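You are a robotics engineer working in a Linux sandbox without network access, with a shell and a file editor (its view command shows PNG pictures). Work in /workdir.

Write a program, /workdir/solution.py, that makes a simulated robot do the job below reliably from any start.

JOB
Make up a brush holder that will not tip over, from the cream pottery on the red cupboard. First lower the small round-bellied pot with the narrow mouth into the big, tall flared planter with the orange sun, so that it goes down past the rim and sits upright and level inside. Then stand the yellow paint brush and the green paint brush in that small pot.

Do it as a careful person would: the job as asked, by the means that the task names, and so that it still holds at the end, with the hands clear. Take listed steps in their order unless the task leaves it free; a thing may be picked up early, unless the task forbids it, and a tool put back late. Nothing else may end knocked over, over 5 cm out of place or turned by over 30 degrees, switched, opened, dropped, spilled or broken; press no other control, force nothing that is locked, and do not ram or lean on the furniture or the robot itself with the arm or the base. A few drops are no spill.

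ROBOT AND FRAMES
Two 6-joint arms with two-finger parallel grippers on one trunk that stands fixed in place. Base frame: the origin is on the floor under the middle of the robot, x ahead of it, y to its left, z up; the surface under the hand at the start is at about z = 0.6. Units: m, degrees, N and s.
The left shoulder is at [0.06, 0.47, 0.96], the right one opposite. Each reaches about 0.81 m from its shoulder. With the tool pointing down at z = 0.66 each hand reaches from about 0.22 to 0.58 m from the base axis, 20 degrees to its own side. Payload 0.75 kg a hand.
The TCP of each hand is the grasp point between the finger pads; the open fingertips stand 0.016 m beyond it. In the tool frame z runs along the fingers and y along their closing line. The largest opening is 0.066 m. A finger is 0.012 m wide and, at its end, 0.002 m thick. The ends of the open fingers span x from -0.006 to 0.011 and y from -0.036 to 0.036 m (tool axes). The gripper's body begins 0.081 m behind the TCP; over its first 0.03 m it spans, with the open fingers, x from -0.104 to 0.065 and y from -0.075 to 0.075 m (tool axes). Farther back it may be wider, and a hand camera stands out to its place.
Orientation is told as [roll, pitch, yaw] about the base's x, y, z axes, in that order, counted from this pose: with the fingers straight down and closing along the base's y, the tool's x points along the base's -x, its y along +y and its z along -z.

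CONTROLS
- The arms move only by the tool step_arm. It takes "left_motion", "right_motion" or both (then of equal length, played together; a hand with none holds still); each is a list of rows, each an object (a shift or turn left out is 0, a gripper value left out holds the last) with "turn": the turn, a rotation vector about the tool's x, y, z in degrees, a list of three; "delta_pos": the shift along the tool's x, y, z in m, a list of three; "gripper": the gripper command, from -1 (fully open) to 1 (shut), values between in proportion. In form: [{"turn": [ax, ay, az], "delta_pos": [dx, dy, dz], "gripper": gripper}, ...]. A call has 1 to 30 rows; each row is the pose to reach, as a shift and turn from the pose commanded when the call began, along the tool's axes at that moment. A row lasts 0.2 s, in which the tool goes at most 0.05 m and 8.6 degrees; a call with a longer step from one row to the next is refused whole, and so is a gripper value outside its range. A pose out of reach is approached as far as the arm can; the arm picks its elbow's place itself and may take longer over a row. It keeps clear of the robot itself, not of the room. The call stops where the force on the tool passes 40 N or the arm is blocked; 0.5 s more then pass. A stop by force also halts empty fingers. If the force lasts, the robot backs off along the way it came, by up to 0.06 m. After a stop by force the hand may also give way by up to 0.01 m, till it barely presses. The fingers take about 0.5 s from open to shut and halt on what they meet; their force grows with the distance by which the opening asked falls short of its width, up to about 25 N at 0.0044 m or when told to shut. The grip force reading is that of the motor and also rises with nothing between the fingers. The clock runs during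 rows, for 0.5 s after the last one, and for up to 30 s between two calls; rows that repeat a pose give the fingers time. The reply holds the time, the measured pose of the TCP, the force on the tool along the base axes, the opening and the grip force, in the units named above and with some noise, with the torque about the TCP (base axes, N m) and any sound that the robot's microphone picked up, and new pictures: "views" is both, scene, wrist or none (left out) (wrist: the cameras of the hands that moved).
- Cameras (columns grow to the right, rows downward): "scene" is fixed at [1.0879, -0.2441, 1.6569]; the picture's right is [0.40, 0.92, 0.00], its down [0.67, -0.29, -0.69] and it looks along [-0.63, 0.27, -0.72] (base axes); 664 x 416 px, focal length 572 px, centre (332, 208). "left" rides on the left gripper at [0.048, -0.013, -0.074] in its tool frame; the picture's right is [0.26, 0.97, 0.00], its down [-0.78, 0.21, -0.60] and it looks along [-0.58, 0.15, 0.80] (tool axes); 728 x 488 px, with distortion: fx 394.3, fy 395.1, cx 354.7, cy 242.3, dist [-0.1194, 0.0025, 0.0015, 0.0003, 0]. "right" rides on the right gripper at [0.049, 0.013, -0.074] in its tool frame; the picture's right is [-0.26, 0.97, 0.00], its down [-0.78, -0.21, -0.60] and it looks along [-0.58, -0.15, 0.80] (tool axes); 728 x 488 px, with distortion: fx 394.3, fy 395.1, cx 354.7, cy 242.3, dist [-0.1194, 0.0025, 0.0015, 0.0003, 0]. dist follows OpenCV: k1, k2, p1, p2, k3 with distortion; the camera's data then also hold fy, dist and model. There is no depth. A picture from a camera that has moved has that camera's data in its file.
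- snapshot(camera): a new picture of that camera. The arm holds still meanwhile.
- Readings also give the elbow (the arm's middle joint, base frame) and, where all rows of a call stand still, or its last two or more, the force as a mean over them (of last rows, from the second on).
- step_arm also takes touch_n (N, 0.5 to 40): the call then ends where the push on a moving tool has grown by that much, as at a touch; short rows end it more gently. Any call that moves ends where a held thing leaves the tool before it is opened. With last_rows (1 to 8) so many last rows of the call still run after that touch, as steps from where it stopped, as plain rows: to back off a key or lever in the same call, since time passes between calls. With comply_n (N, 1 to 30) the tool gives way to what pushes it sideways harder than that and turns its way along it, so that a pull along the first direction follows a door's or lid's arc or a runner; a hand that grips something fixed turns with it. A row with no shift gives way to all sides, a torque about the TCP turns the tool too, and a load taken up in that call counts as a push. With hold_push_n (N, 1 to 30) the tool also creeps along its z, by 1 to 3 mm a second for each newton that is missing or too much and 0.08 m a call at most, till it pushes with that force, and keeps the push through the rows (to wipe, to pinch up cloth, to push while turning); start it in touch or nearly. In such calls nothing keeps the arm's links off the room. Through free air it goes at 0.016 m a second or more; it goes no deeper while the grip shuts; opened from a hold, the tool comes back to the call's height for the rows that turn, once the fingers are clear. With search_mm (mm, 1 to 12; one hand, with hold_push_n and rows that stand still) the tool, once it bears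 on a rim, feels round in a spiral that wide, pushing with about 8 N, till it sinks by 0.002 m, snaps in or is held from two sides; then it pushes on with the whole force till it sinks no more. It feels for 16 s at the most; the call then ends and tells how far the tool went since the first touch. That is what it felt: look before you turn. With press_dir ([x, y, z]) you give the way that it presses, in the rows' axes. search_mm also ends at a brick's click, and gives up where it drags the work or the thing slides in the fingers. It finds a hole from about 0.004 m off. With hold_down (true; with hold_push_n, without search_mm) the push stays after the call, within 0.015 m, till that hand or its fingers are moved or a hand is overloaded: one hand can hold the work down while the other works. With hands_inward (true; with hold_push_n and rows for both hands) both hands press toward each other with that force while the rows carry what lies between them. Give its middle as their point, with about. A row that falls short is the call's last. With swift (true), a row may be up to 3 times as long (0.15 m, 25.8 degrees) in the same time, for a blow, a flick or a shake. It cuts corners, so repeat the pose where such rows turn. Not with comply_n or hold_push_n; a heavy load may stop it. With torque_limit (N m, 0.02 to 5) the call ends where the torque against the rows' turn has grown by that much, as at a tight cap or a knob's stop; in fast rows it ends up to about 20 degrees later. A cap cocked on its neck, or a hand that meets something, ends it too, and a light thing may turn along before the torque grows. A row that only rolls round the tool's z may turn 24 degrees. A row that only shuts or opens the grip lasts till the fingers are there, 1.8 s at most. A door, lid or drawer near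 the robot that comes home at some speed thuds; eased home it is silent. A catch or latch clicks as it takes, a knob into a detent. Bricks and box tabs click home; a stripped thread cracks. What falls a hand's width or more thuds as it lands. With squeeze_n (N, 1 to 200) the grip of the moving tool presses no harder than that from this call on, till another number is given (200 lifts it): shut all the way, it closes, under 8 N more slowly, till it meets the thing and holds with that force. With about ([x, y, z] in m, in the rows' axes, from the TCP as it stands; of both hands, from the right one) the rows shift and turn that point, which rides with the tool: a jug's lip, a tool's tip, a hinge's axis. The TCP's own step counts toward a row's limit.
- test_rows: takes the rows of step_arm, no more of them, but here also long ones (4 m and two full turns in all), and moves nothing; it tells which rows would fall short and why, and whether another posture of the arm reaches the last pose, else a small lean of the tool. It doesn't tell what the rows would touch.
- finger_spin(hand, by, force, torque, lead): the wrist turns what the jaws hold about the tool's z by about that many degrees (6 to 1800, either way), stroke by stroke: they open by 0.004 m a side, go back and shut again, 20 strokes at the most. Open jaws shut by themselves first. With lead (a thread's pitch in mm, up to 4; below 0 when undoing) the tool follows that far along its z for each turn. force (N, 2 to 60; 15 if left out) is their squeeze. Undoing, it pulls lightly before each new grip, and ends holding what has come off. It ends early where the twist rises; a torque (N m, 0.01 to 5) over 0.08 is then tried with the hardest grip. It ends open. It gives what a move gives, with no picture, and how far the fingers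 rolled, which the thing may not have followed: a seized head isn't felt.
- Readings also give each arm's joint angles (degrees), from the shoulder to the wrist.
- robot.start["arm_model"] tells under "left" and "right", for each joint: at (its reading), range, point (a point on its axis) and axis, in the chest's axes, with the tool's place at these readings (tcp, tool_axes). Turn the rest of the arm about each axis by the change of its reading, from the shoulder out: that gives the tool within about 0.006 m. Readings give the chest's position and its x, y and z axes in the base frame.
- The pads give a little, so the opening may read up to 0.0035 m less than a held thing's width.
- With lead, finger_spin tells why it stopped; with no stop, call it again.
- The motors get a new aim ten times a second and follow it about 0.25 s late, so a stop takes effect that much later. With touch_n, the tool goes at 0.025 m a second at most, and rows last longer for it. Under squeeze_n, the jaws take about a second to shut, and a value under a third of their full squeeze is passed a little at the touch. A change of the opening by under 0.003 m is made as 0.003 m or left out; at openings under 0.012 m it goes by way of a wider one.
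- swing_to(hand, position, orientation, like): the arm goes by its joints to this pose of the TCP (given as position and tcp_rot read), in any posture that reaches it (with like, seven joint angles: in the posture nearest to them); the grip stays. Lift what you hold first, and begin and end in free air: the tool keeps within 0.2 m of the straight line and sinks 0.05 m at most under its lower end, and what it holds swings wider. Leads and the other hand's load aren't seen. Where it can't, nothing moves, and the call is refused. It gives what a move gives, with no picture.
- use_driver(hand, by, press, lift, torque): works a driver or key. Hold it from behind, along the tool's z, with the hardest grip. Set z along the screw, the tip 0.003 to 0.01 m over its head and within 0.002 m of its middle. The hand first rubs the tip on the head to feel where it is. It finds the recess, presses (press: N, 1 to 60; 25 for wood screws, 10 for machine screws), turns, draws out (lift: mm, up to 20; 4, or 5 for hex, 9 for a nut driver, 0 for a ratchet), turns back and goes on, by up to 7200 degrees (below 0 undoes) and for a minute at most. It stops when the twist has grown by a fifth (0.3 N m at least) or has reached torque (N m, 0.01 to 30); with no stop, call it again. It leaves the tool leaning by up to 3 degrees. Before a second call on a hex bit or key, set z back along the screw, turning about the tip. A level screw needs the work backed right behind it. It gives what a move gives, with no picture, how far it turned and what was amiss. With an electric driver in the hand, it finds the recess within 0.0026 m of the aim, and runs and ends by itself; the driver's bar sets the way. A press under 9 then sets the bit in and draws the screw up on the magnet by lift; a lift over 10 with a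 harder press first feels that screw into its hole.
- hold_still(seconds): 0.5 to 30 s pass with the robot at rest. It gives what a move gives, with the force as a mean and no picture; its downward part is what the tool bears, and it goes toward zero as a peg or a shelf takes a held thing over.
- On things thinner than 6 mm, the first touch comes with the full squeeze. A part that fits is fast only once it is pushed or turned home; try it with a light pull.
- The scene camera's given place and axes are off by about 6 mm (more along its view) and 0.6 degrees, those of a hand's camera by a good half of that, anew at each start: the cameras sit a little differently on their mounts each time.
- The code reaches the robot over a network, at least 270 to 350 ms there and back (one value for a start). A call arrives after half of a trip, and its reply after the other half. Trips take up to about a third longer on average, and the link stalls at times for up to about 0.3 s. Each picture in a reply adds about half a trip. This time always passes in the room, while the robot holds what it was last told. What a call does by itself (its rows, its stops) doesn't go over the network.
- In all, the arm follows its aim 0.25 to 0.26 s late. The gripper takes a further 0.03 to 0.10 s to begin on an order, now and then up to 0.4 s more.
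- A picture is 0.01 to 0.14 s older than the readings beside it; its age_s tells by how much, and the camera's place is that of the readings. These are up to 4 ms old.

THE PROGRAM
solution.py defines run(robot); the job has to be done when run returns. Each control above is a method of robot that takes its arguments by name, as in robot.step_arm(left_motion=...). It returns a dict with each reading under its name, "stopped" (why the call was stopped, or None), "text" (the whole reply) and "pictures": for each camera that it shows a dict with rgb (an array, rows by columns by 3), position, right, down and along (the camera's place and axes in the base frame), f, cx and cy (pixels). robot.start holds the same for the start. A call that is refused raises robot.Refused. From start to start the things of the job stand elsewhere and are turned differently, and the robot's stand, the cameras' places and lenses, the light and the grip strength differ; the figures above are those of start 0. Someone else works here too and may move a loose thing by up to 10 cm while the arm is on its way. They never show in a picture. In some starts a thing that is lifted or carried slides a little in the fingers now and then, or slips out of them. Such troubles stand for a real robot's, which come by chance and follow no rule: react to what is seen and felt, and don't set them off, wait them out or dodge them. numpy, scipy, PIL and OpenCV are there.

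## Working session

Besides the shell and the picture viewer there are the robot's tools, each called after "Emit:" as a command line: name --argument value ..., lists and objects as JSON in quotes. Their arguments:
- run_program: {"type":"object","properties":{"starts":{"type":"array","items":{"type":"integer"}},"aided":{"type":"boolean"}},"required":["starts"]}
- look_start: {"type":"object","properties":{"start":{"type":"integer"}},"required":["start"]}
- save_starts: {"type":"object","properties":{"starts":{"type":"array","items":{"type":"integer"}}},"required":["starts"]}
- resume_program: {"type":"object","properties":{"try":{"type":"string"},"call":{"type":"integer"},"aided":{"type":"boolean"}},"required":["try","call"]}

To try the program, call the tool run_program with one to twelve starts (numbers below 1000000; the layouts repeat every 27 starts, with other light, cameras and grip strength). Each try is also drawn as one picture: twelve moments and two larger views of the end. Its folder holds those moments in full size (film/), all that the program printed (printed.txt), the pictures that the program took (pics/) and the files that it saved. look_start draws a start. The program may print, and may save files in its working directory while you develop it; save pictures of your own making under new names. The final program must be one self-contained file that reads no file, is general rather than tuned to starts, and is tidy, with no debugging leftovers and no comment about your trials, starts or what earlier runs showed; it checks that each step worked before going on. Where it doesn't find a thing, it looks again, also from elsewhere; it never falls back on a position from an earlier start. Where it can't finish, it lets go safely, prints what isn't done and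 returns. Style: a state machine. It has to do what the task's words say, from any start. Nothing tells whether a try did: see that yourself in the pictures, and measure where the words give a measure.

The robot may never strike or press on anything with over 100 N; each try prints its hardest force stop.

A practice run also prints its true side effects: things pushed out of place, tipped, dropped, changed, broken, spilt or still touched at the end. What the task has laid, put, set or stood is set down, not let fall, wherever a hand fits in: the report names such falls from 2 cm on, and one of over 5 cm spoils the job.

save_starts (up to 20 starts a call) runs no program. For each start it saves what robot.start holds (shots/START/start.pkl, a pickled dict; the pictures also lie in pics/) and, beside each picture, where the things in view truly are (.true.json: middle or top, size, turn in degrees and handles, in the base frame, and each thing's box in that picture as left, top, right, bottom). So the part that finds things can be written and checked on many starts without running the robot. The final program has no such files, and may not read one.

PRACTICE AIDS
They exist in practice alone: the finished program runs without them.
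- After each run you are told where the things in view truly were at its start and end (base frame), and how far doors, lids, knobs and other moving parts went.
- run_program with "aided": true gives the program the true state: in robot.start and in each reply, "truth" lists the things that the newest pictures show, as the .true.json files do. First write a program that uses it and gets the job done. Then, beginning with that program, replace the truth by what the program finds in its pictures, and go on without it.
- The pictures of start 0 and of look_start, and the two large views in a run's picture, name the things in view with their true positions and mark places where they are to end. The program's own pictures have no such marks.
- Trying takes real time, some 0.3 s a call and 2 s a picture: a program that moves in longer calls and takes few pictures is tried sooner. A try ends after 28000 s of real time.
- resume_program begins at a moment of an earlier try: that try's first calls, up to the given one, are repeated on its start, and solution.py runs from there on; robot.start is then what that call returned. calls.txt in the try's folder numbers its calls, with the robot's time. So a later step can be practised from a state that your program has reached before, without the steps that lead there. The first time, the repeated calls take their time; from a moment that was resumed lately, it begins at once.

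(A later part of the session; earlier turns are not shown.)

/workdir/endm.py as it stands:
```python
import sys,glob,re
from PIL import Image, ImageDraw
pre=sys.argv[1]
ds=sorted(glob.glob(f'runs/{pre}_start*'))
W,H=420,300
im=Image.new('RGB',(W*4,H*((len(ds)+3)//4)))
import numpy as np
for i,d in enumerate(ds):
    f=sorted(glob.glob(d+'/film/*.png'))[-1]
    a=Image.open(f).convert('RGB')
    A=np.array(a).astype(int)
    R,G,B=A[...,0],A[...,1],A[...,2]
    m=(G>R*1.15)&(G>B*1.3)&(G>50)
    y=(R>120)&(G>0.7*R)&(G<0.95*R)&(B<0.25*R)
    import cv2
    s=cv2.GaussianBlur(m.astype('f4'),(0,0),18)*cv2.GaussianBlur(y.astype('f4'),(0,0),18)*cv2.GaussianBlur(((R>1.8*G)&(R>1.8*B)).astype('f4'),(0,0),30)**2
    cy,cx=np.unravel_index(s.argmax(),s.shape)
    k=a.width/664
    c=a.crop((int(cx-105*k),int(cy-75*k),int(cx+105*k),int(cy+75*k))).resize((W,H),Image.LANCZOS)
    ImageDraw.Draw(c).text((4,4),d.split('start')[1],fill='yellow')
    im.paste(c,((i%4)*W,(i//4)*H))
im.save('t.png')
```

```bash
cd /workdir; python3 endm.py 050; cat runs/050_start633/printed.txt; cat runs/050_start633/calls.txt | head -160 | cut -c1-150 | awk 'NR%1==0' | head -5; ls runs/050_start633
```

```text
Setback: the right arm stopped in row 9 (right hand): the held thing left the tool; the commanded pose is now the measured one
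Done: the pot sits in the planter and both brushes stand in it
1 5.5 s swing_to
2 6.6 s swing_to
3 8.6 s step_arm
4 11.5 s step_arm
5 11.8 s snapshot
calls.txt
film
film.png
pics
printed.txt
solution.py
```

View /workdir/t.png

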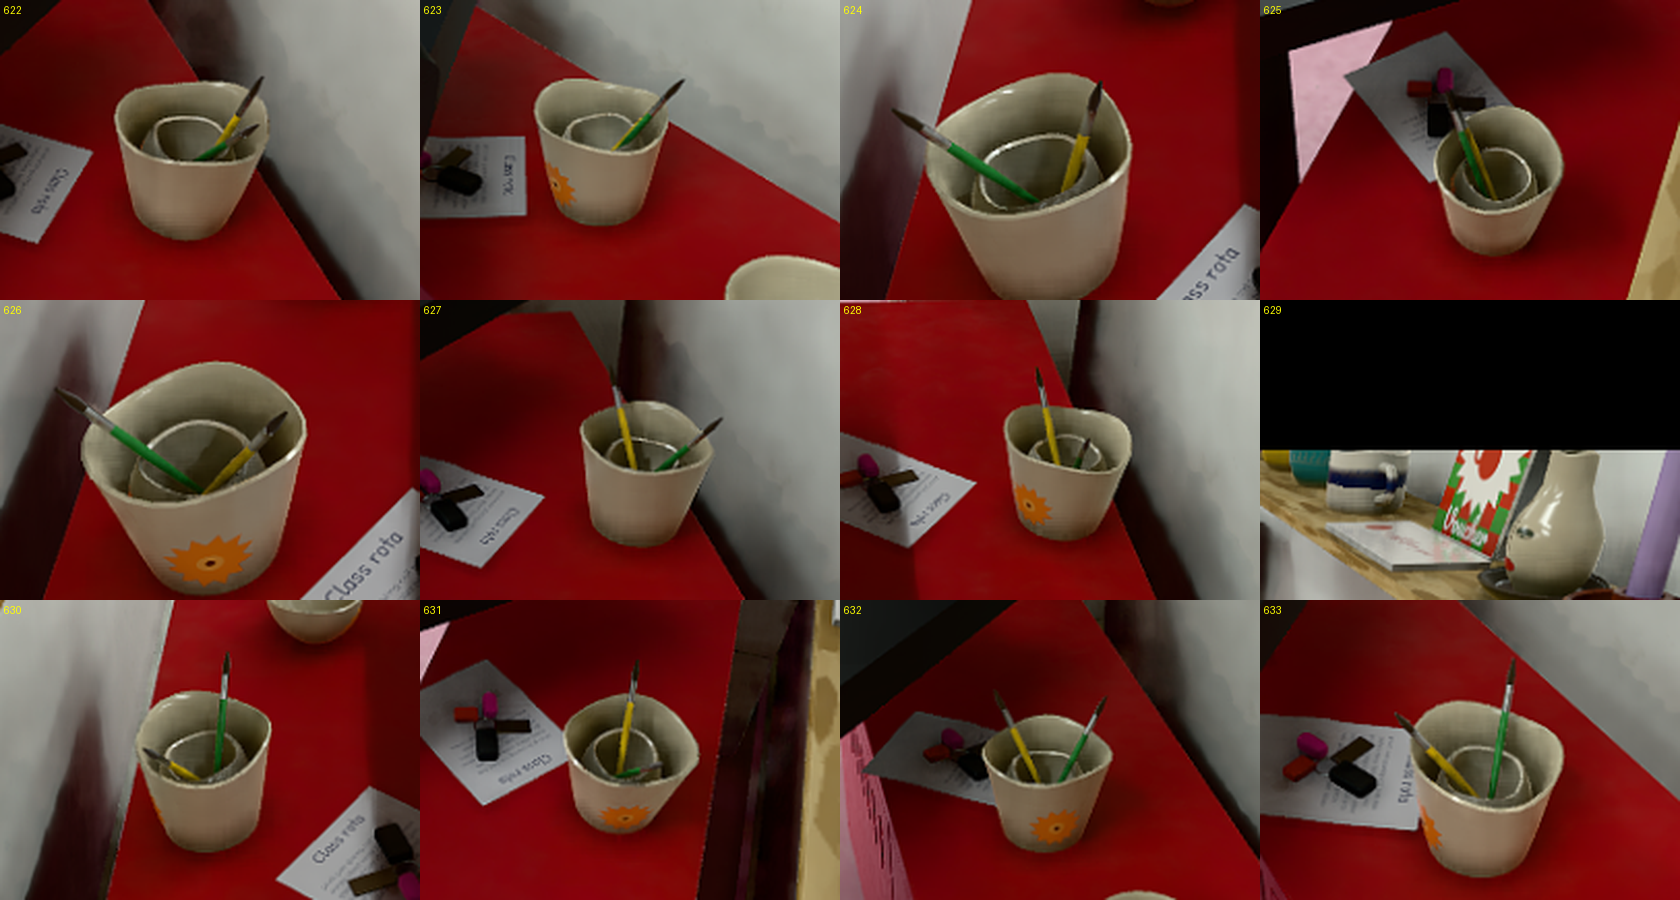

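View /workdir/runs/050_start629/film.png

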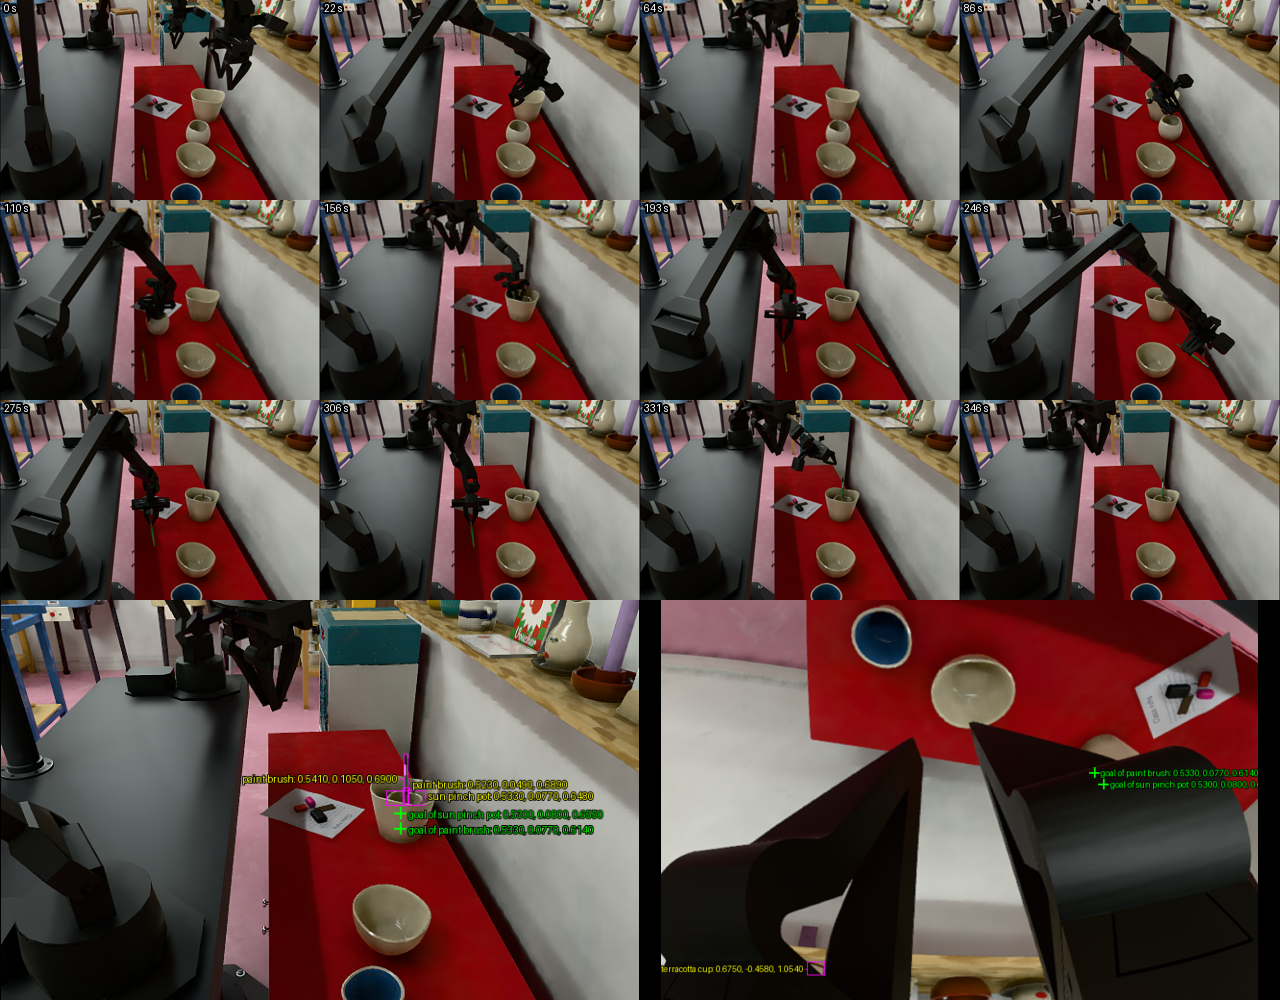

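View /workdir/runs/050_start633/film.png

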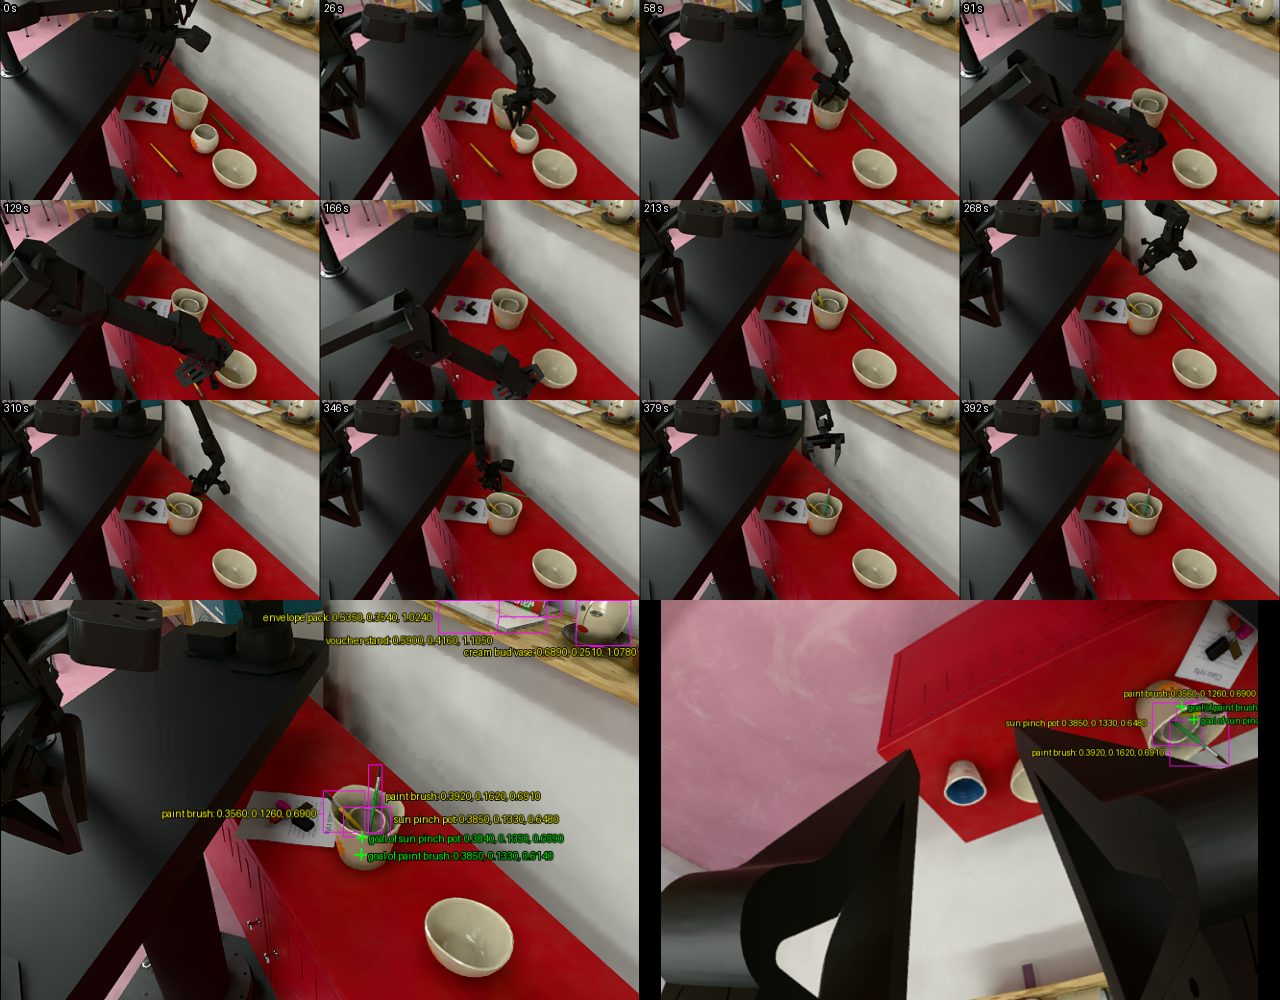

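Emit:
run_program --starts '[634,635,636,637,638,639,640,641,642,643,644,648]'

```text
start 634: the program ran to its end; ended at 264 s after 109 calls; force stops 0; side effects: none; picture: runs/051_start634/film.png
truly, at the start (base frame, m): sun pinch pot middle [0.413, 0.121, 0.641], turned -53.0 degrees; sun planter top [0.309, 0.332, 0.607], turned -132.0 degrees; paint brush middle [0.278, -0.012, 0.604], turned -40.0 degrees; paint brush middle [0.515, 0.227, 0.604], turned 150.0 degrees; envelope pack middle [0.464, 0.424, 1.024], turned -45.0 degrees; striped mug middle [0.368, 0.565, 1.051], turned -45.0 degrees; voucher stand middle [0.519, 0.487, 1.105], turned -45.0 degrees; saucer middle [0.618, 0.322, 1.03], turned -53.0 degrees; cream bud vase middle [0.618, 0.322, 1.078], turned -53.0 degrees; sun planter middle [0.309, 0.332, 0.657], turned -132.0 degrees; sun bowl middle [0.52, 0.017, 0.636], turned -65.0 degrees; glazed vase middle [0.255, 0.679, 1.086], turned 88.0 degrees; candle holder middle [0.7, 0.24, 1.039], turned -45.0 degrees; candle middle [0.7, 0.24, 1.135], turned -45.0 degrees; key bunch middle [0.148, 0.269, 0.61], turned -25.0 degrees; rota sheet middle [0.139, 0.262, 0.601], its own corners [[0.024, 0.328, 0.601], [0.045, 0.169, 0.6], [0.253, 0.197, 0.605], [0.232, 0.355, 0.6]], 100% lying open
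truly, at the end (base frame, m): sun pinch pot middle [0.31, 0.332, 0.648], turned 88.0 degrees; sun planter top [0.309, 0.332, 0.607], turned -132.0 degrees; paint brush middle [0.282, 0.341, 0.689], turned 162.0 degrees; sun cup top [0.31, 0.332, 0.614], turned 88.0 degrees; paint brush middle [0.34, 0.334, 0.692], turned 26.0 degrees; envelope pack middle [0.464, 0.424, 1.024], turned -45.0 degrees; striped mug middle [0.368, 0.565, 1.051], turned -45.0 degrees; voucher stand middle [0.519, 0.487, 1.105], turned -45.0 degrees; glazed vase middle [0.255, 0.679, 1.086], turned 88.0 degrees; cream bud vase middle [0.618, 0.322, 1.078], turned -53.0 degrees; saucer middle [0.618, 0.322, 1.03], turned -53.0 degrees; glazed pinch pot middle [0.17, 0.764, 1.051], turned -126.0 degrees; sun planter middle [0.309, 0.332, 0.656], turned -132.0 degrees
truly, parts that move: red cupboard right door turns from 0 (shut) to 110 (open) degrees: 0 at the start, 0 to 0 on the way, 0 at the end
Setback: the left arm stopped in row 6 (left hand): the held thing left the tool; the commanded pose is now the measured one
Done: the pot sits in the planter and both brushes stand in it

start 635: the program ran to its end; ended at 340 s after 124 calls; force stops 0; side effects: none; picture: runs/051_start635/film.png
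truly, at the start (base frame, m): sun pinch pot middle [0.491, 0.131, 0.641], turned 129.0 degrees; sun planter top [0.384, 0.213, 0.607], turned 44.0 degrees; paint brush middle [0.355, -0.045, 0.604], turned -76.0 degrees; paint brush middle [0.483, 0.286, 0.604], turned 120.0 degrees; envelope pack middle [0.499, 0.389, 1.024], turned -45.0 degrees; striped mug middle [0.403, 0.53, 1.051], turned -45.0 degrees; voucher stand middle [0.554, 0.451, 1.105], turned -45.0 degrees; saucer middle [0.654, 0.287, 1.03], turned -53.0 degrees; cream bud vase middle [0.654, 0.287, 1.078], turned -53.0 degrees; sun planter middle [0.384, 0.213, 0.657], turned 44.0 degrees; sun bowl middle [0.555, -0.019, 0.636], turned -65.0 degrees; candle holder middle [0.736, 0.205, 1.039], turned -45.0 degrees; key bunch middle [0.183, 0.234, 0.61], turned -25.0 degrees; candle middle [0.736, 0.205, 1.135], turned -45.0 degrees; rota sheet middle [0.174, 0.227, 0.601], its own corners [[0.06, 0.292, 0.601], [0.08, 0.134, 0.6], [0.289, 0.161, 0.605], [0.267, 0.32, 0.6]], 100% lying open
truly, at the end (base frame, m): sun pinch pot middle [0.368, 0.182, 0.648], turned 160.0 degrees; sun planter top [0.366, 0.184, 0.607], turned 44.0 degrees; paint brush middle [0.34, 0.171, 0.69], turned -147.0 degrees; sun cup top [0.368, 0.182, 0.614], turned 160.0 degrees; paint brush middle [0.364, 0.15, 0.696], turned -112.0 degrees; striped mug middle [0.403, 0.53, 1.051], turned -45.0 degrees; envelope pack middle [0.499, 0.389, 1.024], turned -45.0 degrees; voucher stand middle [0.554, 0.451, 1.105], turned -45.0 degrees; saucer middle [0.654, 0.287, 1.03], turned -53.0 degrees; cream bud vase middle [0.654, 0.287, 1.078], turned -53.0 degrees; sun planter middle [0.366, 0.184, 0.656], turned 44.0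 degrees; key bunch middle [0.183, 0.234, 0.61], turned -25.0 degrees; rota sheet middle [0.174, 0.227, 0.601], its own corners [[0.06, 0.292, 0.601], [0.08, 0.134, 0.6], [0.289, 0.161, 0.605], [0.267, 0.32, 0.6]], 100% lying open
truly, parts that move: red cupboard right door turns from 0 (shut) to 110 (open) degrees: 0 at the start, 0 to 0 on the way, 0 at the end
Done: the pot sits in the planter and both brushes stand in it

start 636: the program ran to its end; ended at 296 s after 121 calls; force stops 0; side effects: none; picture: runs/051_start636/film.png
truly, at the start (base frame, m): sun pinch pot middle [0.378, -0.057, 0.641], turned -98.0 degrees; sun planter top [0.454, 0.137, 0.607], turned -5.0 degrees; paint brush middle [0.222, 0.021, 0.604], turned 120.0 degrees; sun cup top [0.378, -0.057, 0.607], turned -98.0 degrees; paint brush middle [0.525, -0.134, 0.604], turned -60.0 degrees; envelope pack middle [0.628, 0.122, 1.024], turned -90.0 degrees; candle holder middle [0.665, -0.175, 1.039], turned -90.0 degrees; sun planter middle [0.454, 0.137, 0.657], turned -5.0 degrees; saucer middle [0.665, -0.06, 1.03], turned -98.0 degrees; cream bud vase middle [0.665, -0.06, 1.078], turned -98.0 degrees; sun bowl middle [0.379, -0.206, 0.636], turned -110.0 degrees; key bunch middle [0.295, 0.236, 0.61], turned -70.0 degrees; rota sheet middle [0.283, 0.237, 0.601], its own corners [[0.249, 0.365, 0.601], [0.152, 0.238, 0.6], [0.318, 0.11, 0.605], [0.415, 0.237, 0.6]], 100% lying open; doodled cup middle [0.32, -0.36, 0.635], turned -98.0 degrees
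truly, at the end (base frame, m): sun pinch pot middle [0.455, 0.136, 0.648], turned -27.0 degrees; paint brush middle [0.427, 0.121, 0.701], turned -149.0 degrees; sun cup top [0.455, 0.136, 0.614], turned -27.0 degrees; paint brush middle [0.427, 0.142, 0.69], turned 175.0 degrees; terracotta cup middle [0.625, -0.408, 1.054], turned -98.0 degrees; card pack middle [0.662, -0.294, 1.059], turned -90.0 degrees; card holder middle [0.661, -0.294, 1.072], turned -90.0 degrees; envelope pack middle [0.628, 0.122, 1.024], turned -90.0 degrees; candle holder middle [0.665, -0.175, 1.039], turned -90.0 degrees; candle middle [0.665, -0.175, 1.135], turned -90.0 degrees
truly, parts that move: red cupboard right door turns from 0 (shut) to 110 (open) degrees: 0 at the start, 0 to 0 on the way, 0 at the end
Setback: the left arm stopped in row 19 (left hand): the held thing left the tool; the commanded pose is now the measured one
Done: the pot sits in the planter and both brushes stand in it

start 637: the program ran to its end; ended at 181 s after 77 calls; force stops 0; side effects: none; picture: runs/051_start637/film.png
truly, at the start (base frame, m): sun pinch pot middle [0.438, 0.066, 0.641], turned 43.0 degrees; sun planter top [0.365, 0.205, 0.607], turned -53.0 degrees; paint brush middle [0.286, 0.002, 0.604], turned 118.0 degrees; sun cup top [0.438, 0.066, 0.607], turned 43.0 degrees; paint brush middle [0.577, 0.164, 0.604], turned 129.0 degrees; envelope pack middle [0.499, 0.389, 1.024], turned -45.0 degrees; striped mug middle [0.403, 0.53, 1.051], turned -45.0 degrees; voucher stand middle [0.554, 0.451, 1.105], turned -45.0 degrees; saucer middle [0.654, 0.287, 1.03], turned -53.0 degrees; cream bud vase middle [0.654, 0.287, 1.078], turned -53.0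 degrees; sun planter middle [0.365, 0.205, 0.657], turned -53.0 degrees; glazed vase middle [0.29, 0.643, 1.086], turned 88.0 degrees; candle holder middle [0.736, 0.205, 1.039], turned -45.0 degrees; sun bowl middle [0.555, -0.019, 0.636], turned -65.0 degrees; key bunch middle [0.183, 0.234, 0.61], turned -25.0 degrees; candle middle [0.736, 0.205, 1.135], turned -45.0 degrees
truly, at the end (base frame, m): sun pinch pot middle [0.367, 0.205, 0.648], turned 92.0 degrees; sun planter top [0.365, 0.205, 0.607], turned -53.0 degrees; paint brush middle [0.35, 0.229, 0.691], turned 132.0 degrees; sun cup top [0.367, 0.205, 0.614], turned 92.0 degrees; paint brush middle [0.396, 0.195, 0.691], turned -3.0 degrees; striped mug middle [0.403, 0.53, 1.051], turned -45.0 degrees; envelope pack middle [0.499, 0.389, 1.024], turned -45.0 degrees; glazed vase middle [0.29, 0.643, 1.086], turned 88.0 degrees; voucher stand middle [0.554, 0.451, 1.105], turned -45.0 degrees; cream bud vase middle [0.654, 0.287, 1.078], turned -53.0 degrees; saucer middle [0.654, 0.287, 1.03], turned -53.0 degrees
truly, parts that move: red cupboard right door turns from 0 (shut) to 110 (open) degrees: 0 at the start, 0 to 0 on the way, 0 at the end
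Done: the pot sits in the planter and both brushes stand in it

start 638: the program ran to its end; ended at 262 s after 112 calls; force stops 0; side effects: none; picture: runs/051_start638/film.png
truly, at the start (base frame, m): sun pinch pot middle [0.413, 0.121, 0.641], turned -53.0 degrees; sun planter top [0.359, 0.305, 0.607], turned -124.0 degrees; paint brush middle [0.277, 0.042, 0.604], turned 125.0 degrees; paint brush middle [0.547, 0.209, 0.604], turned -21.0 degrees; envelope pack middle [0.464, 0.424, 1.024], turned -45.0 degrees; striped mug middle [0.368, 0.565, 1.051], turned -45.0 degrees; voucher stand middle [0.519, 0.487, 1.105], turned -45.0 degrees; saucer middle [0.618, 0.322, 1.03], turned -53.0 degrees; cream bud vase middle [0.618, 0.322, 1.078], turned -53.0 degrees; candle holder middle [0.7, 0.24, 1.039], turned -45.0 degrees; sun bowl middle [0.52, 0.017, 0.636], turned -65.0 degrees; candle middle [0.7, 0.24, 1.135], turned -45.0 degrees; sun planter middle [0.359, 0.305, 0.657], turned -124.0 degrees; doodled cup middle [0.587, -0.134, 0.635], turned -53.0 degrees
truly, at the end (base frame, m): sun pinch pot middle [0.361, 0.305, 0.648], turned 74.0 degrees; sun planter top [0.359, 0.305, 0.607], turned -124.0 degrees; paint brush middle [0.391, 0.307, 0.689], turned 8.0 degrees; sun cup top [0.361, 0.305, 0.614], turned 74.0 degrees; paint brush middle [0.33, 0.301, 0.693], turned 163.0 degrees; envelope pack middle [0.464, 0.424, 1.024], turned -45.0 degrees; striped mug middle [0.368, 0.565, 1.051], turned -45.0 degrees; voucher stand middle [0.519, 0.487, 1.105], turned -45.0 degrees; cream bud vase middle [0.618, 0.322, 1.078], turned -53.0 degrees; saucer middle [0.618, 0.322, 1.03], turned -53.0 degrees; sun planter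 middle [0.359, 0.305, 0.656], turned -124.0 degrees
truly, parts that move: red cupboard right door turns from 0 (shut) to 110 (open) degrees: 0 at the start, 0 to 0 on the way, 0 at the end
Setback: the left arm stopped in row 9 (left hand): the held thing left the tool; the commanded pose is now the measured one
Done: the pot sits in the planter and both brushes stand in it

start 639: the program ran to its end; ended at 265 s after 102 calls; force stops 0; side effects: none; picture: runs/051_start639/film.png
truly, at the start (base frame, m): sun pinch pot middle [0.454, 0.159, 0.641], turned -43.0 degrees; sun planter top [0.33, 0.241, 0.607], turned -53.0 degrees; paint brush middle [0.398, -0.037, 0.604], turned -58.0 degrees; sun cup top [0.454, 0.159, 0.607], turned -43.0 degrees; paint brush middle [0.528, 0.23, 0.604], turned -37.0 degrees; envelope pack middle [0.464, 0.424, 1.024], turned -45.0 degrees; striped mug middle [0.368, 0.566, 1.051], turned -45.0 degrees; voucher stand middle [0.519, 0.487, 1.105], turned -45.0 degrees; saucer middle [0.618, 0.322, 1.03], turned -53.0 degrees; cream bud vase middle [0.618, 0.322, 1.078], turned -53.0 degrees; sun bowl middle [0.52, 0.017, 0.636], turned -65.0 degrees; sun planter middle [0.33, 0.241, 0.657], turned -53.0 degrees; candle holder middle [0.7, 0.241, 1.039], turned -45.0 degrees; candle middle [0.7, 0.241, 1.135], turned -45.0 degrees; doodled cup middle [0.587, -0.134, 0.635], turned -53.0 degrees; key bunch middle [0.147, 0.269, 0.61], turned -25.0 degrees
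truly, at the end (base frame, m): sun pinch pot middle [0.329, 0.239, 0.648], turned 7.0 degrees; sun planter top [0.33, 0.241, 0.607], turned -53.0 degrees; paint brush middle [0.305, 0.217, 0.701], turned -140.0 degrees; sun cup top [0.329, 0.239, 0.614], turned 7.0 degrees; paint brush middle [0.359, 0.227, 0.702], turned 5.0 degrees; envelope pack middle [0.464, 0.424, 1.024], turned -45.0 degrees; striped mug middle [0.368, 0.566, 1.051], turned -45.0 degrees; voucher stand middle [0.519, 0.487, 1.105], turned -45.0 degrees; cream bud vase middle [0.618, 0.322, 1.078], turned -53.0 degrees; saucer middle [0.618, 0.322, 1.03], turned -53.0 degrees
truly, parts that move: red cupboard right door turns from 0 (shut) to 110 (open) degrees: 0 at the start, 0 to 0 on the way, 0 at the end
Done: the pot sits in the planter and both brushes stand in it

start 640: the program ran to its end; ended at 335 s after 145 calls; force stops 1, the hardest at 40 N; side effects: none; picture: runs/051_start640/film.png
truly, at the start (base frame, m): sun pinch pot middle [0.449, 0.085, 0.641], turned -53.0 degrees; sun planter top [0.365, 0.205, 0.607], turned -53.0 degrees; paint brush middle [0.373, -0.068, 0.604], turned 103.0 degrees; paint brush middle [0.491, 0.262, 0.604], turned -46.0 degrees; envelope pack middle [0.499, 0.389, 1.024], turned -45.0 degrees; voucher stand middle [0.554, 0.451, 1.105], turned -45.0 degrees; saucer middle [0.654, 0.287, 1.03], turned -53.0 degrees; striped mug middle [0.403, 0.53, 1.051], turned -45.0 degrees; cream bud vase middle [0.654, 0.287, 1.078], turned -53.0 degrees; sun planter middle [0.365, 0.205, 0.657], turned -53.0 degrees; candle holder middle [0.736, 0.205, 1.039], turned -45.0 degrees; sun bowl middle [0.555, -0.019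, 0.636], turned -65.0 degrees; key bunch middle [0.183, 0.234, 0.61], turned -25.0 degrees; rota sheet middle [0.174, 0.227, 0.601], its own corners [[0.06, 0.292, 0.601], [0.08, 0.134, 0.6], [0.289, 0.161, 0.605], [0.267, 0.32, 0.6]], 100% lying open
truly, at the end (base frame, m): sun pinch pot middle [0.368, 0.205, 0.648], turned -15.0 degrees; sun planter top [0.365, 0.205, 0.607], turned -53.0 degrees; paint brush middle [0.397, 0.196, 0.691], turned -2.0 degrees; sun cup top [0.368, 0.205, 0.614], turned -15.0 degrees; paint brush middle [0.348, 0.226, 0.689], turned 142.0 degrees; striped mug middle [0.403, 0.53, 1.051], turned -45.0 degrees; envelope pack middle [0.499, 0.389, 1.024], turned -45.0 degrees; voucher stand middle [0.554, 0.451, 1.105], turned -45.0 degrees; cream bud vase middle [0.654, 0.287, 1.078], turned -53.0 degrees; saucer middle [0.654, 0.287, 1.03], turned -53.0 degrees
truly, parts that move: red cupboard right door turns from 0 (shut) to 110 (open) degrees: 0 at the start, 0 to 0 on the way, 0 at the end
Setback: the yellow brush is not between the fingers
Setback: the right arm stopped in row 5 (right hand): the force on the tool passed its limit at 40 N (the readings are from after the stop); the commanded pose is now the measured one
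Done: the pot sits in the planter and both brushes stand in it

start 641: the program ran to its end; ended at 316 s after 135 calls; force stops 0; side effects: none; picture: runs/051_start641/film.png
truly, at the start (base frame, m): sun pinch pot middle [0.401, -0.208, 0.641], turned 88.0 degrees; sun planter top [0.523, 0.015, 0.607], turned -53.0 degrees; paint brush middle [0.237, -0.134, 0.604], turned -81.0 degrees; sun cup top [0.401, -0.208, 0.607], turned 88.0 degrees; paint brush middle [0.56, -0.316, 0.604], turned 78.0 degrees; sun bowl middle [0.429, -0.356, 0.636], turned -110.0 degrees; envelope pack middle [0.678, -0.028, 1.024], turned -90.0 degrees; candle holder middle [0.715, -0.325, 1.039], turned -90.0 degrees; doodled cup middle [0.37, -0.51, 0.635], turned -98.0 degrees; sun planter middle [0.523, 0.015, 0.657], turned -53.0 degrees; saucer middle [0.715, -0.209, 1.03], turned -98.0 degrees; striped mug middle [0.71, 0.14, 1.051], turned -90.0 degrees; key bunch middle [0.345, 0.086, 0.61], turned -70.0 degrees; cream bud vase middle [0.715, -0.209, 1.078], turned -98.0 degrees; rota sheet middle [0.333, 0.087, 0.601], its own corners [[0.299, 0.215, 0.601], [0.202, 0.088, 0.6], [0.368, -0.04, 0.605], [0.465, 0.087, 0.6]], 100% lying open; voucher stand middle [0.761, -0.023, 1.105], turned -90.0 degrees
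truly, at the end (base frame, m): sun pinch pot middle [0.515, 0.028, 0.648], turned 171.0 degrees; sun planter top [0.515, 0.032, 0.607], turned -48.0 degrees; paint brush middle [0.488, 0.016, 0.69], turned -153.0 degrees; sun cup top [0.515, 0.028, 0.614], turned 171.0 degrees; paint brush middle [0.543, 0.041, 0.694], turned 0.0 degrees
Done: the pot sits in the planter and both brushes stand in it

start 642: the program ran to its end; ended at 212 s after 79 calls; force stops 0; side effects: none; picture: runs/051_start642/film.png
truly, at the start (base frame, m): sun pinch pot middle [0.378, -0.307, 0.641], turned -98.0 degrees; paint brush middle [0.241, -0.406, 0.604], turned 86.0 degrees; sun cup top [0.378, -0.307, 0.607], turned -98.0 degrees; paint brush middle [0.518, -0.371, 0.604], turned -78.0 degrees; key bunch middle [0.295, -0.014, 0.61], turned -70.0 degrees; rota sheet middle [0.283, -0.013, 0.601], its own corners [[0.249, 0.115, 0.601], [0.152, -0.012, 0.6], [0.318, -0.14, 0.605], [0.415, -0.013, 0.6]], 100% lying open; candle holder middle [0.665, -0.425, 1.039], turned -90.0 degrees; saucer middle [0.665, -0.309, 1.03], turned -98.0 degrees; sun bowl middle [0.379, -0.456, 0.636], turned -110.0 degrees; sun planter middle [0.484, -0.116, 0.657], turned 152.0 degrees; card pack middle [0.662, -0.543, 1.059], turned -90.0 degrees; cream bud vase middle [0.665, -0.309, 1.078], turned -98.0 degrees; card holder middle [0.661, -0.543, 1.072], turned -90.0 degrees; candle middle [0.665, -0.425, 1.135], turned -90.0 degrees; terracotta cup middle [0.625, -0.658, 1.054], turned -98.0 degrees; doodled cup middle [0.32, -0.61, 0.635], turned -98.0 degrees
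truly, at the end (base frame, m): sun pinch pot middle [0.486, -0.116, 0.648], turned -141.0 degrees; paint brush middle [0.496, -0.144, 0.691], turned -75.0 degrees; paint brush middle [0.484, -0.086, 0.692], turned 79.0 degrees; cream bud vase middle [0.665, -0.309, 1.078], turned -98.0 degrees; saucer middle [0.665, -0.309, 1.03], turned -98.0 degrees; candle middle [0.665, -0.425, 1.135], turned -90.0 degrees; candle holder middle [0.665, -0.425, 1.039], turned -90.0 degrees; glazed vase middle [0.66, 0.2, 1.086], turned 43.0 degrees; envelope pack middle [0.628, -0.128, 1.024], turned -90.0 degrees; card pack middle [0.662, -0.543, 1.059], turned -90.0 degrees; card holder middle [0.661, -0.543, 1.072], turned -90.0 degrees
truly, parts that move: red cupboard right door turns from 0 (shut) to 110 (open) degrees: 0 at the start, 0 to 0 on the way, 0 at the end
Done: the pot sits in the planter and both brushes stand in it

start 643: the program ran to its end; ended at 261 s after 105 calls; force stops 0; side effects: none; picture: runs/051_start643/film.png
truly, at the start (base frame, m): sun pinch pot middle [0.413, 0.121, 0.641], turned -53.0 degrees; sun planter top [0.33, 0.241, 0.607], turned -53.0 degrees; paint brush middle [0.403, -0.059, 0.604], turned -34.0 degrees; paint brush middle [0.569, 0.162, 0.604], turned 132.0 degrees; envelope pack middle [0.464, 0.424, 1.024], turned -45.0 degrees; voucher stand middle [0.519, 0.487, 1.105], turned -45.0 degrees; striped mug middle [0.368, 0.566, 1.051], turned -45.0 degrees; saucer middle [0.618, 0.322, 1.03], turned -53.0 degrees; cream bud vase middle [0.618, 0.322, 1.078], turned -53.0 degrees; sun bowl middle [0.52, 0.017, 0.636], turned -65.0 degrees; doodled cup middle [0.587, -0.134, 0.635],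 turned -53.0 degrees; candle holder middle [0.7, 0.241, 1.039], turned -45.0 degrees; glazed vase middle [0.254, 0.679, 1.086], turned 88.0 degrees; sun planter middle [0.33, 0.241, 0.657], turned -53.0 degrees; candle middle [0.7, 0.241, 1.135], turned -45.0 degrees
truly, at the end (base frame, m): sun pinch pot middle [0.331, 0.24, 0.648], turned 7.0 degrees; sun planter top [0.33, 0.241, 0.607], turned -53.0 degrees; paint brush middle [0.36, 0.237, 0.689], turned -3.0 degrees; sun cup top [0.331, 0.24, 0.614], turned 7.0 degrees; paint brush middle [0.36, 0.229, 0.692], turned -2.0 degrees; envelope pack middle [0.464, 0.424, 1.024], turned -45.0 degrees; striped mug middle [0.368, 0.566, 1.051], turned -45.0 degrees; voucher stand middle [0.519, 0.487, 1.105], turned -45.0 degrees; glazed vase middle [0.254, 0.679, 1.086], turned 88.0 degrees; cream bud vase middle [0.618, 0.322, 1.078], turned -53.0 degrees; saucer middle [0.618, 0.322, 1.03], turned -53.0 degrees; candle middle [0.7, 0.241, 1.135], turned -45.0 degrees; candle holder middle [0.7, 0.241, 1.039], turned -45.0 degrees
truly, parts that move: red cupboard right door turns from 0 (shut) to 110 (open) degrees: 0 at the start, 0 to 0 on the way, 0 at the end
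Done: the pot sits in the planter and both brushes stand in it

start 644: the program ran to its end; ended at 221 s after 88 calls; force stops 0; side effects: none; picture: runs/051_start644/film.png
truly, at the start (base frame, m): sun pinch pot middle [0.343, -0.205, 0.641], turned -3.0 degrees; sun planter top [0.502, -0.038, 0.607], turned -116.0 degrees; paint brush middle [0.249, -0.282, 0.604], turned 73.0 degrees; sun cup top [0.343, -0.205, 0.607], turned -3.0 degrees; paint brush middle [0.538, -0.324, 0.604], turned -101.0 degrees; key bunch middle [0.295, 0.086, 0.61], turned -70.0 degrees; rota sheet middle [0.283, 0.087, 0.601], its own corners [[0.249, 0.215, 0.601], [0.152, 0.088, 0.6], [0.318, -0.04, 0.605], [0.415, 0.087, 0.6]], 100% lying open; sun planter middle [0.502, -0.038, 0.657], turned -116.0 degrees; candle holder middle [0.665, -0.325, 1.039], turned -90.0 degrees; sun bowl middle [0.379, -0.356, 0.636], turned -110.0 degrees; card pack middle [0.662, -0.443, 1.059], turned -90.0 degrees; card holder middle [0.661, -0.443, 1.072], turned -90.0 degrees; envelope pack middle [0.628, -0.028, 1.024], turned -90.0 degrees; saucer middle [0.665, -0.209, 1.03], turned -98.0 degrees; candle middle [0.665, -0.325, 1.135], turned -90.0 degrees; cream bud vase middle [0.665, -0.209, 1.078], turned -98.0 degrees
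truly, at the end (base frame, m): sun pinch pot middle [0.501, -0.037, 0.648], turned 95.0 degrees; paint brush middle [0.52, -0.059, 0.691], turned -58.0 degrees; paint brush middle [0.48, -0.011, 0.697], turned 156.0 degrees; candle middle [0.665, -0.325, 1.135], turned -90.0 degrees; candle holder middle [0.665, -0.325, 1.039], turned -90.0 degrees; card pack middle [0.662, -0.443, 1.059], turned -90.0 degrees; glazed vase middle [0.66, 0.3, 1.086], turned 43.0 degrees; card holder middle [0.661, -0.443, 1.072], turned -90.0 degrees; terracotta cup middle [0.625, -0.558, 1.054], turned -98.0 degrees; cream bud vase middle [0.665, -0.209, 1.078], turned -98.0 degrees; saucer middle [0.665, -0.209, 1.03], turned -98.0 degrees
Done: the pot sits in the planter and both brushes stand in it

start 648: the program ran to its end; ended at 318 s after 127 calls; force stops 0; side effects: none; picture: runs/051_start648/film.png
truly, at the start (base frame, m): sun pinch pot middle [0.449, 0.085, 0.641], turned -53.0 degrees; sun planter top [0.351, 0.182, 0.607], turned -136.0 degrees; paint brush middle [0.277, -0.013, 0.604], turned -36.0 degrees; paint brush middle [0.54, 0.215, 0.604], turned -57.0 degrees; envelope pack middle [0.499, 0.389, 1.024], turned -45.0 degrees; striped mug middle [0.403, 0.53, 1.051], turned -45.0 degrees; voucher stand middle [0.554, 0.451, 1.105], turned -45.0 degrees; saucer middle [0.654, 0.287, 1.03], turned -53.0 degrees; cream bud vase middle [0.654, 0.287, 1.078], turned -53.0 degrees; sun planter middle [0.351, 0.182, 0.657], turned -136.0 degrees; glazed vase middle [0.29, 0.643, 1.086], turned 88.0 degrees; candle holder middle [0.736, 0.205, 1.039], turned -45.0 degrees; key bunch middle [0.183, 0.234, 0.61], turned -25.0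 degrees; candle middle [0.736, 0.205, 1.135], turned -45.0 degrees; rota sheet middle [0.174, 0.227, 0.601], its own corners [[0.06, 0.292, 0.601], [0.08, 0.134, 0.6], [0.289, 0.161, 0.605], [0.267, 0.32, 0.6]], 100% lying open; sun bowl middle [0.555, -0.019, 0.636], turned -65.0 degrees
truly, at the end (base frame, m): sun pinch pot middle [0.352, 0.181, 0.648], turned -12.0 degrees; sun planter top [0.351, 0.182, 0.607], turned -136.0 degrees; paint brush middle [0.324, 0.173, 0.69], turned -162.0 degrees; sun cup top [0.352, 0.181, 0.614], turned -12.0 degrees; paint brush middle [0.326, 0.164, 0.691], turned -162.0 degrees; striped mug middle [0.403, 0.53, 1.051], turned -45.0 degrees; envelope pack middle [0.499, 0.389, 1.024], turned -45.0 degrees; glazed vase middle [0.29, 0.643, 1.086], turned 88.0 degrees; voucher stand middle [0.554, 0.451, 1.105], turned -45.0 degrees; cream bud vase middle [0.654, 0.287, 1.078], turned -53.0 degrees; saucer middle [0.654, 0.287, 1.03], turned -53.0 degrees
truly, parts that move: red cupboard right door turns from 0 (shut) to 110 (open) degrees: 0 at the start, 0 to 0 on the way, 0 at the end
Setback: the green brush is no longer in the hand
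Done: the pot sits in the planter and both brushes stand in it
```

```bash
cd /workdir; python3 endm.py 051
```

```text
(no output)
```

View /workdir/t.png

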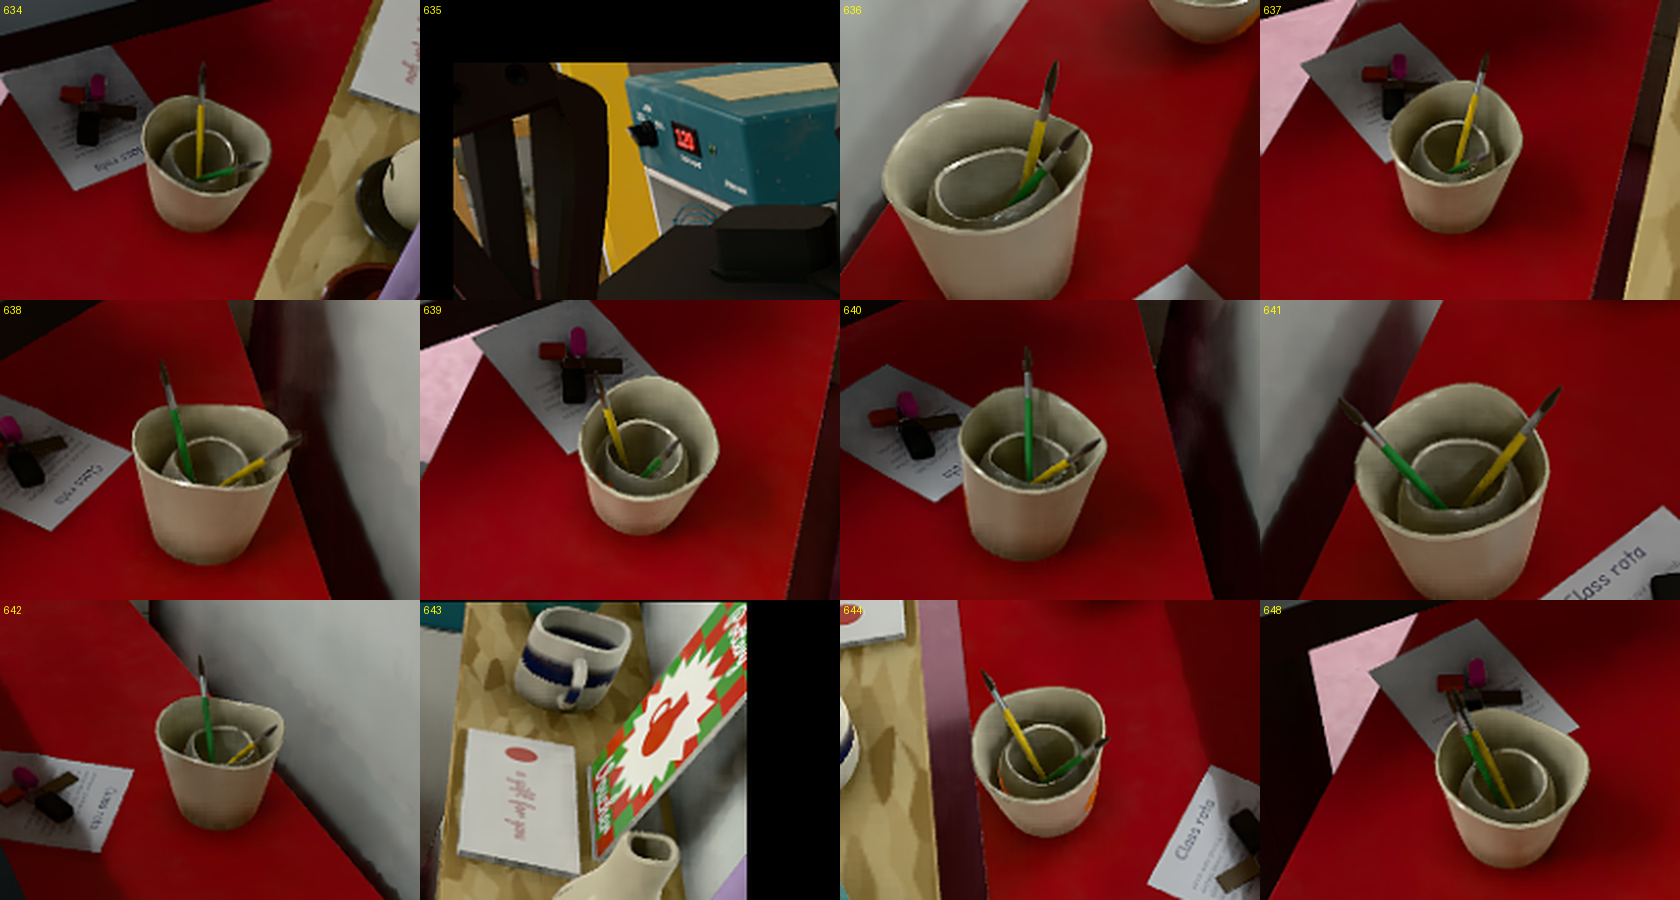

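```bash
cd /workdir && cat endm.py; ls runs/051_start635/pics | grep png | tail -4; ls runs/051_start643/pics | grep png | tail -4; ls runs/051_start648/pics | grep png | tr '\n' ' '; echo; tr '\n' ';' < runs/051_start648/calls.txt | sed 's/step_arm/S/g; s/snapshot/P/g; s/swing_to/W/g'
```

```text
import sys,glob,re
from PIL import Image, ImageDraw
pre=sys.argv[1]
ds=sorted(glob.glob(f'runs/{pre}_start*'))
W,H=420,300
im=Image.new('RGB',(W*4,H*((len(ds)+3)//4)))
import numpy as np
for i,d in enumerate(ds):
    f=sorted(glob.glob(d+'/film/*.png'))[-1]
    a=Image.open(f).convert('RGB')
    A=np.array(a).astype(int)
    R,G,B=A[...,0],A[...,1],A[...,2]
    m=(G>R*1.15)&(G>B*1.3)&(G>50)
    y=(R>120)&(G>0.7*R)&(G<0.95*R)&(B<0.25*R)
    import cv2
    s=cv2.GaussianBlur(m.astype('f4'),(0,0),18)*cv2.GaussianBlur(y.astype('f4'),(0,0),18)*cv2.GaussianBlur(((R>1.8*G)&(R>1.8*B)).astype('f4'),(0,0),30)**2
    cy,cx=np.unravel_index(s.argmax(),s.shape)
    k=a.width/664
    c=a.crop((int(cx-105*k),int(cy-75*k),int(cx+105*k),int(cy+75*k))).resize((W,H),Image.LANCZOS)
    ImageDraw.Draw(c).text((4,4),d.split('start')[1],fill='yellow')
    im.paste(c,((i%4)*W,(i//4)*H))
im.save('t.png')
138_scene.png
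140_left.png
140_scene.png
142_scene.png
119_scene.png
121_left.png
121_scene.png
123_scene.png
000_left.png 000_right.png 000_scene.png 007_scene.png 010_left.png 010_scene.png 014_left.png 014_scene.png 016_left.png 020_left.png 020_scene.png 023_left.png 023_scene.png 028_left.png 028_scene.png 031_left.png 038_left.png 038_scene.png 040_left.png 040_scene.png 044_right.png 044_scene.png 047_right.png 047_scene.png 049_right.png 049_scene.png 054_right.png 060_right.png 060_scene.png 064_right.png 064_scene.png 066_right.png 066_scene.png 068_right.png 068_scene.png 070_right.png 070_scene.png 076_left.png 076_scene.png 078_left.png 078_scene.png 080_left.png 080_scene.png 083_left.png 087_left.png 087_scene.png 089_left.png 089_scene.png 093_left.png 097_left.png 097_scene.png 100_right.png 100_scene.png 103_right.png 108_right.png 108_scene.png 111_right.png 111_scene.png 114_left.png 114_scene.png 116_left.png 116_scene.png 119_right.png 119_scene.png 122_right.png 127_right.png 127_scene.png 130_right.png 130_scene.png 134_right.png 134_scene.png 136_right.png 136_scene.png 141_left.png 141_scene.png 143_left.png 143_scene.png 145_scene.png 
1 5.2 s W;2 6.2 s W;3 8.5 s S;4 11.1 s S;5 11.4 s P;6 19.5 s S;7 20.5 s S;8 28.3 s S;9 29.3 s S;10 30.3 s S;11 33.2 s S;12 34.2 s S;13 37.2 s S;14 39.3 s S;15 40.3 s S;16 46.4 s S;17 47.5 s S;18 49.6 s S;19 51.9 s S;20 53.1 s S;21 54.1 s S;22 57.0 s S;23 58.7 s S;24 59.7 s S;25 61.7 s S;26 63.5 s S;27 65.2 s S;28 69.2 s S;29 70.3 s S;30 73.1 s S;31 74.2 s S;32 79.4 s S;33 83.1 s S;34 84.1 s S;35 91.8 s S;36 92.8 s S;37 95.4 s S;38 96.5 s S;39 98.2 s S;40 100.5 s S;41 102.1 s S;42 103.2 s S;43 105.7 s S;44 108.1 s S;45 109.5 s S;46 111.8 s S;47 112.8 s S;48 120.6 s S;49 124.4 s S;50 125.5 s S;51 128.1 s S;52 129.2 s S;53 132.0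 s S;54 133.1 s S;55 136.4 s S;56 137.5 s S;57 140.5 s S;58 142.8 s S;59 147.4 s S;60 151.5 s S;61 152.5 s S;62 156.2 s S;63 157.2 s S;64 165.4 s S;65 166.4 s S;66 169.0 s S;67 170.6 s S;68 171.7 s S;69 174.6 s S;70 176.8 s S;71 177.9 s S;72 185.8 s S;73 186.9 s S;74 189.0 s S;75 190.8 s S;76 192.5 s S;77 193.5 s S;78 195.2 s S;79 197.5 s S;80 198.5 s S;81 203.4 s S;82 207.6 s S;83 208.7 s S;84 211.1 s S;85 212.7 s S;86 213.8 s S;87 216.5 s S;88 218.6 s S;89 220.8 s S;90 221.8 s S;91 223.6 s S;92 225.7 s S;93 226.7 s S;94 231.5 s S;95 235.6 s S;96 236.6 s S;97 239.5 s S;98 240.6 s S;99 247.1 s S;100 251.3 s S;101 252.3 s S;102 254.7 s S;103 256.4 s S;104 257.4 s S;105 259.5 s S;106 261.8 s S;107 263.2 s S;108 265.2 s S;109 266.2 s S;110 274.2 s S;111 278.6 s S;112 279.6 s S;113 281.6 s S;114 283.7 s S;115 284.9 s S;116 286.0 s S;117 289.5 s S;118 290.6 s S;119 293.8 s S;120 296.0 s S;121 300.8 s S;122 305.2 s S;123 306.3 s S;124 309.6 s S;125 310.7 s S;126 317.8 s S;127 318.2 s P;
```

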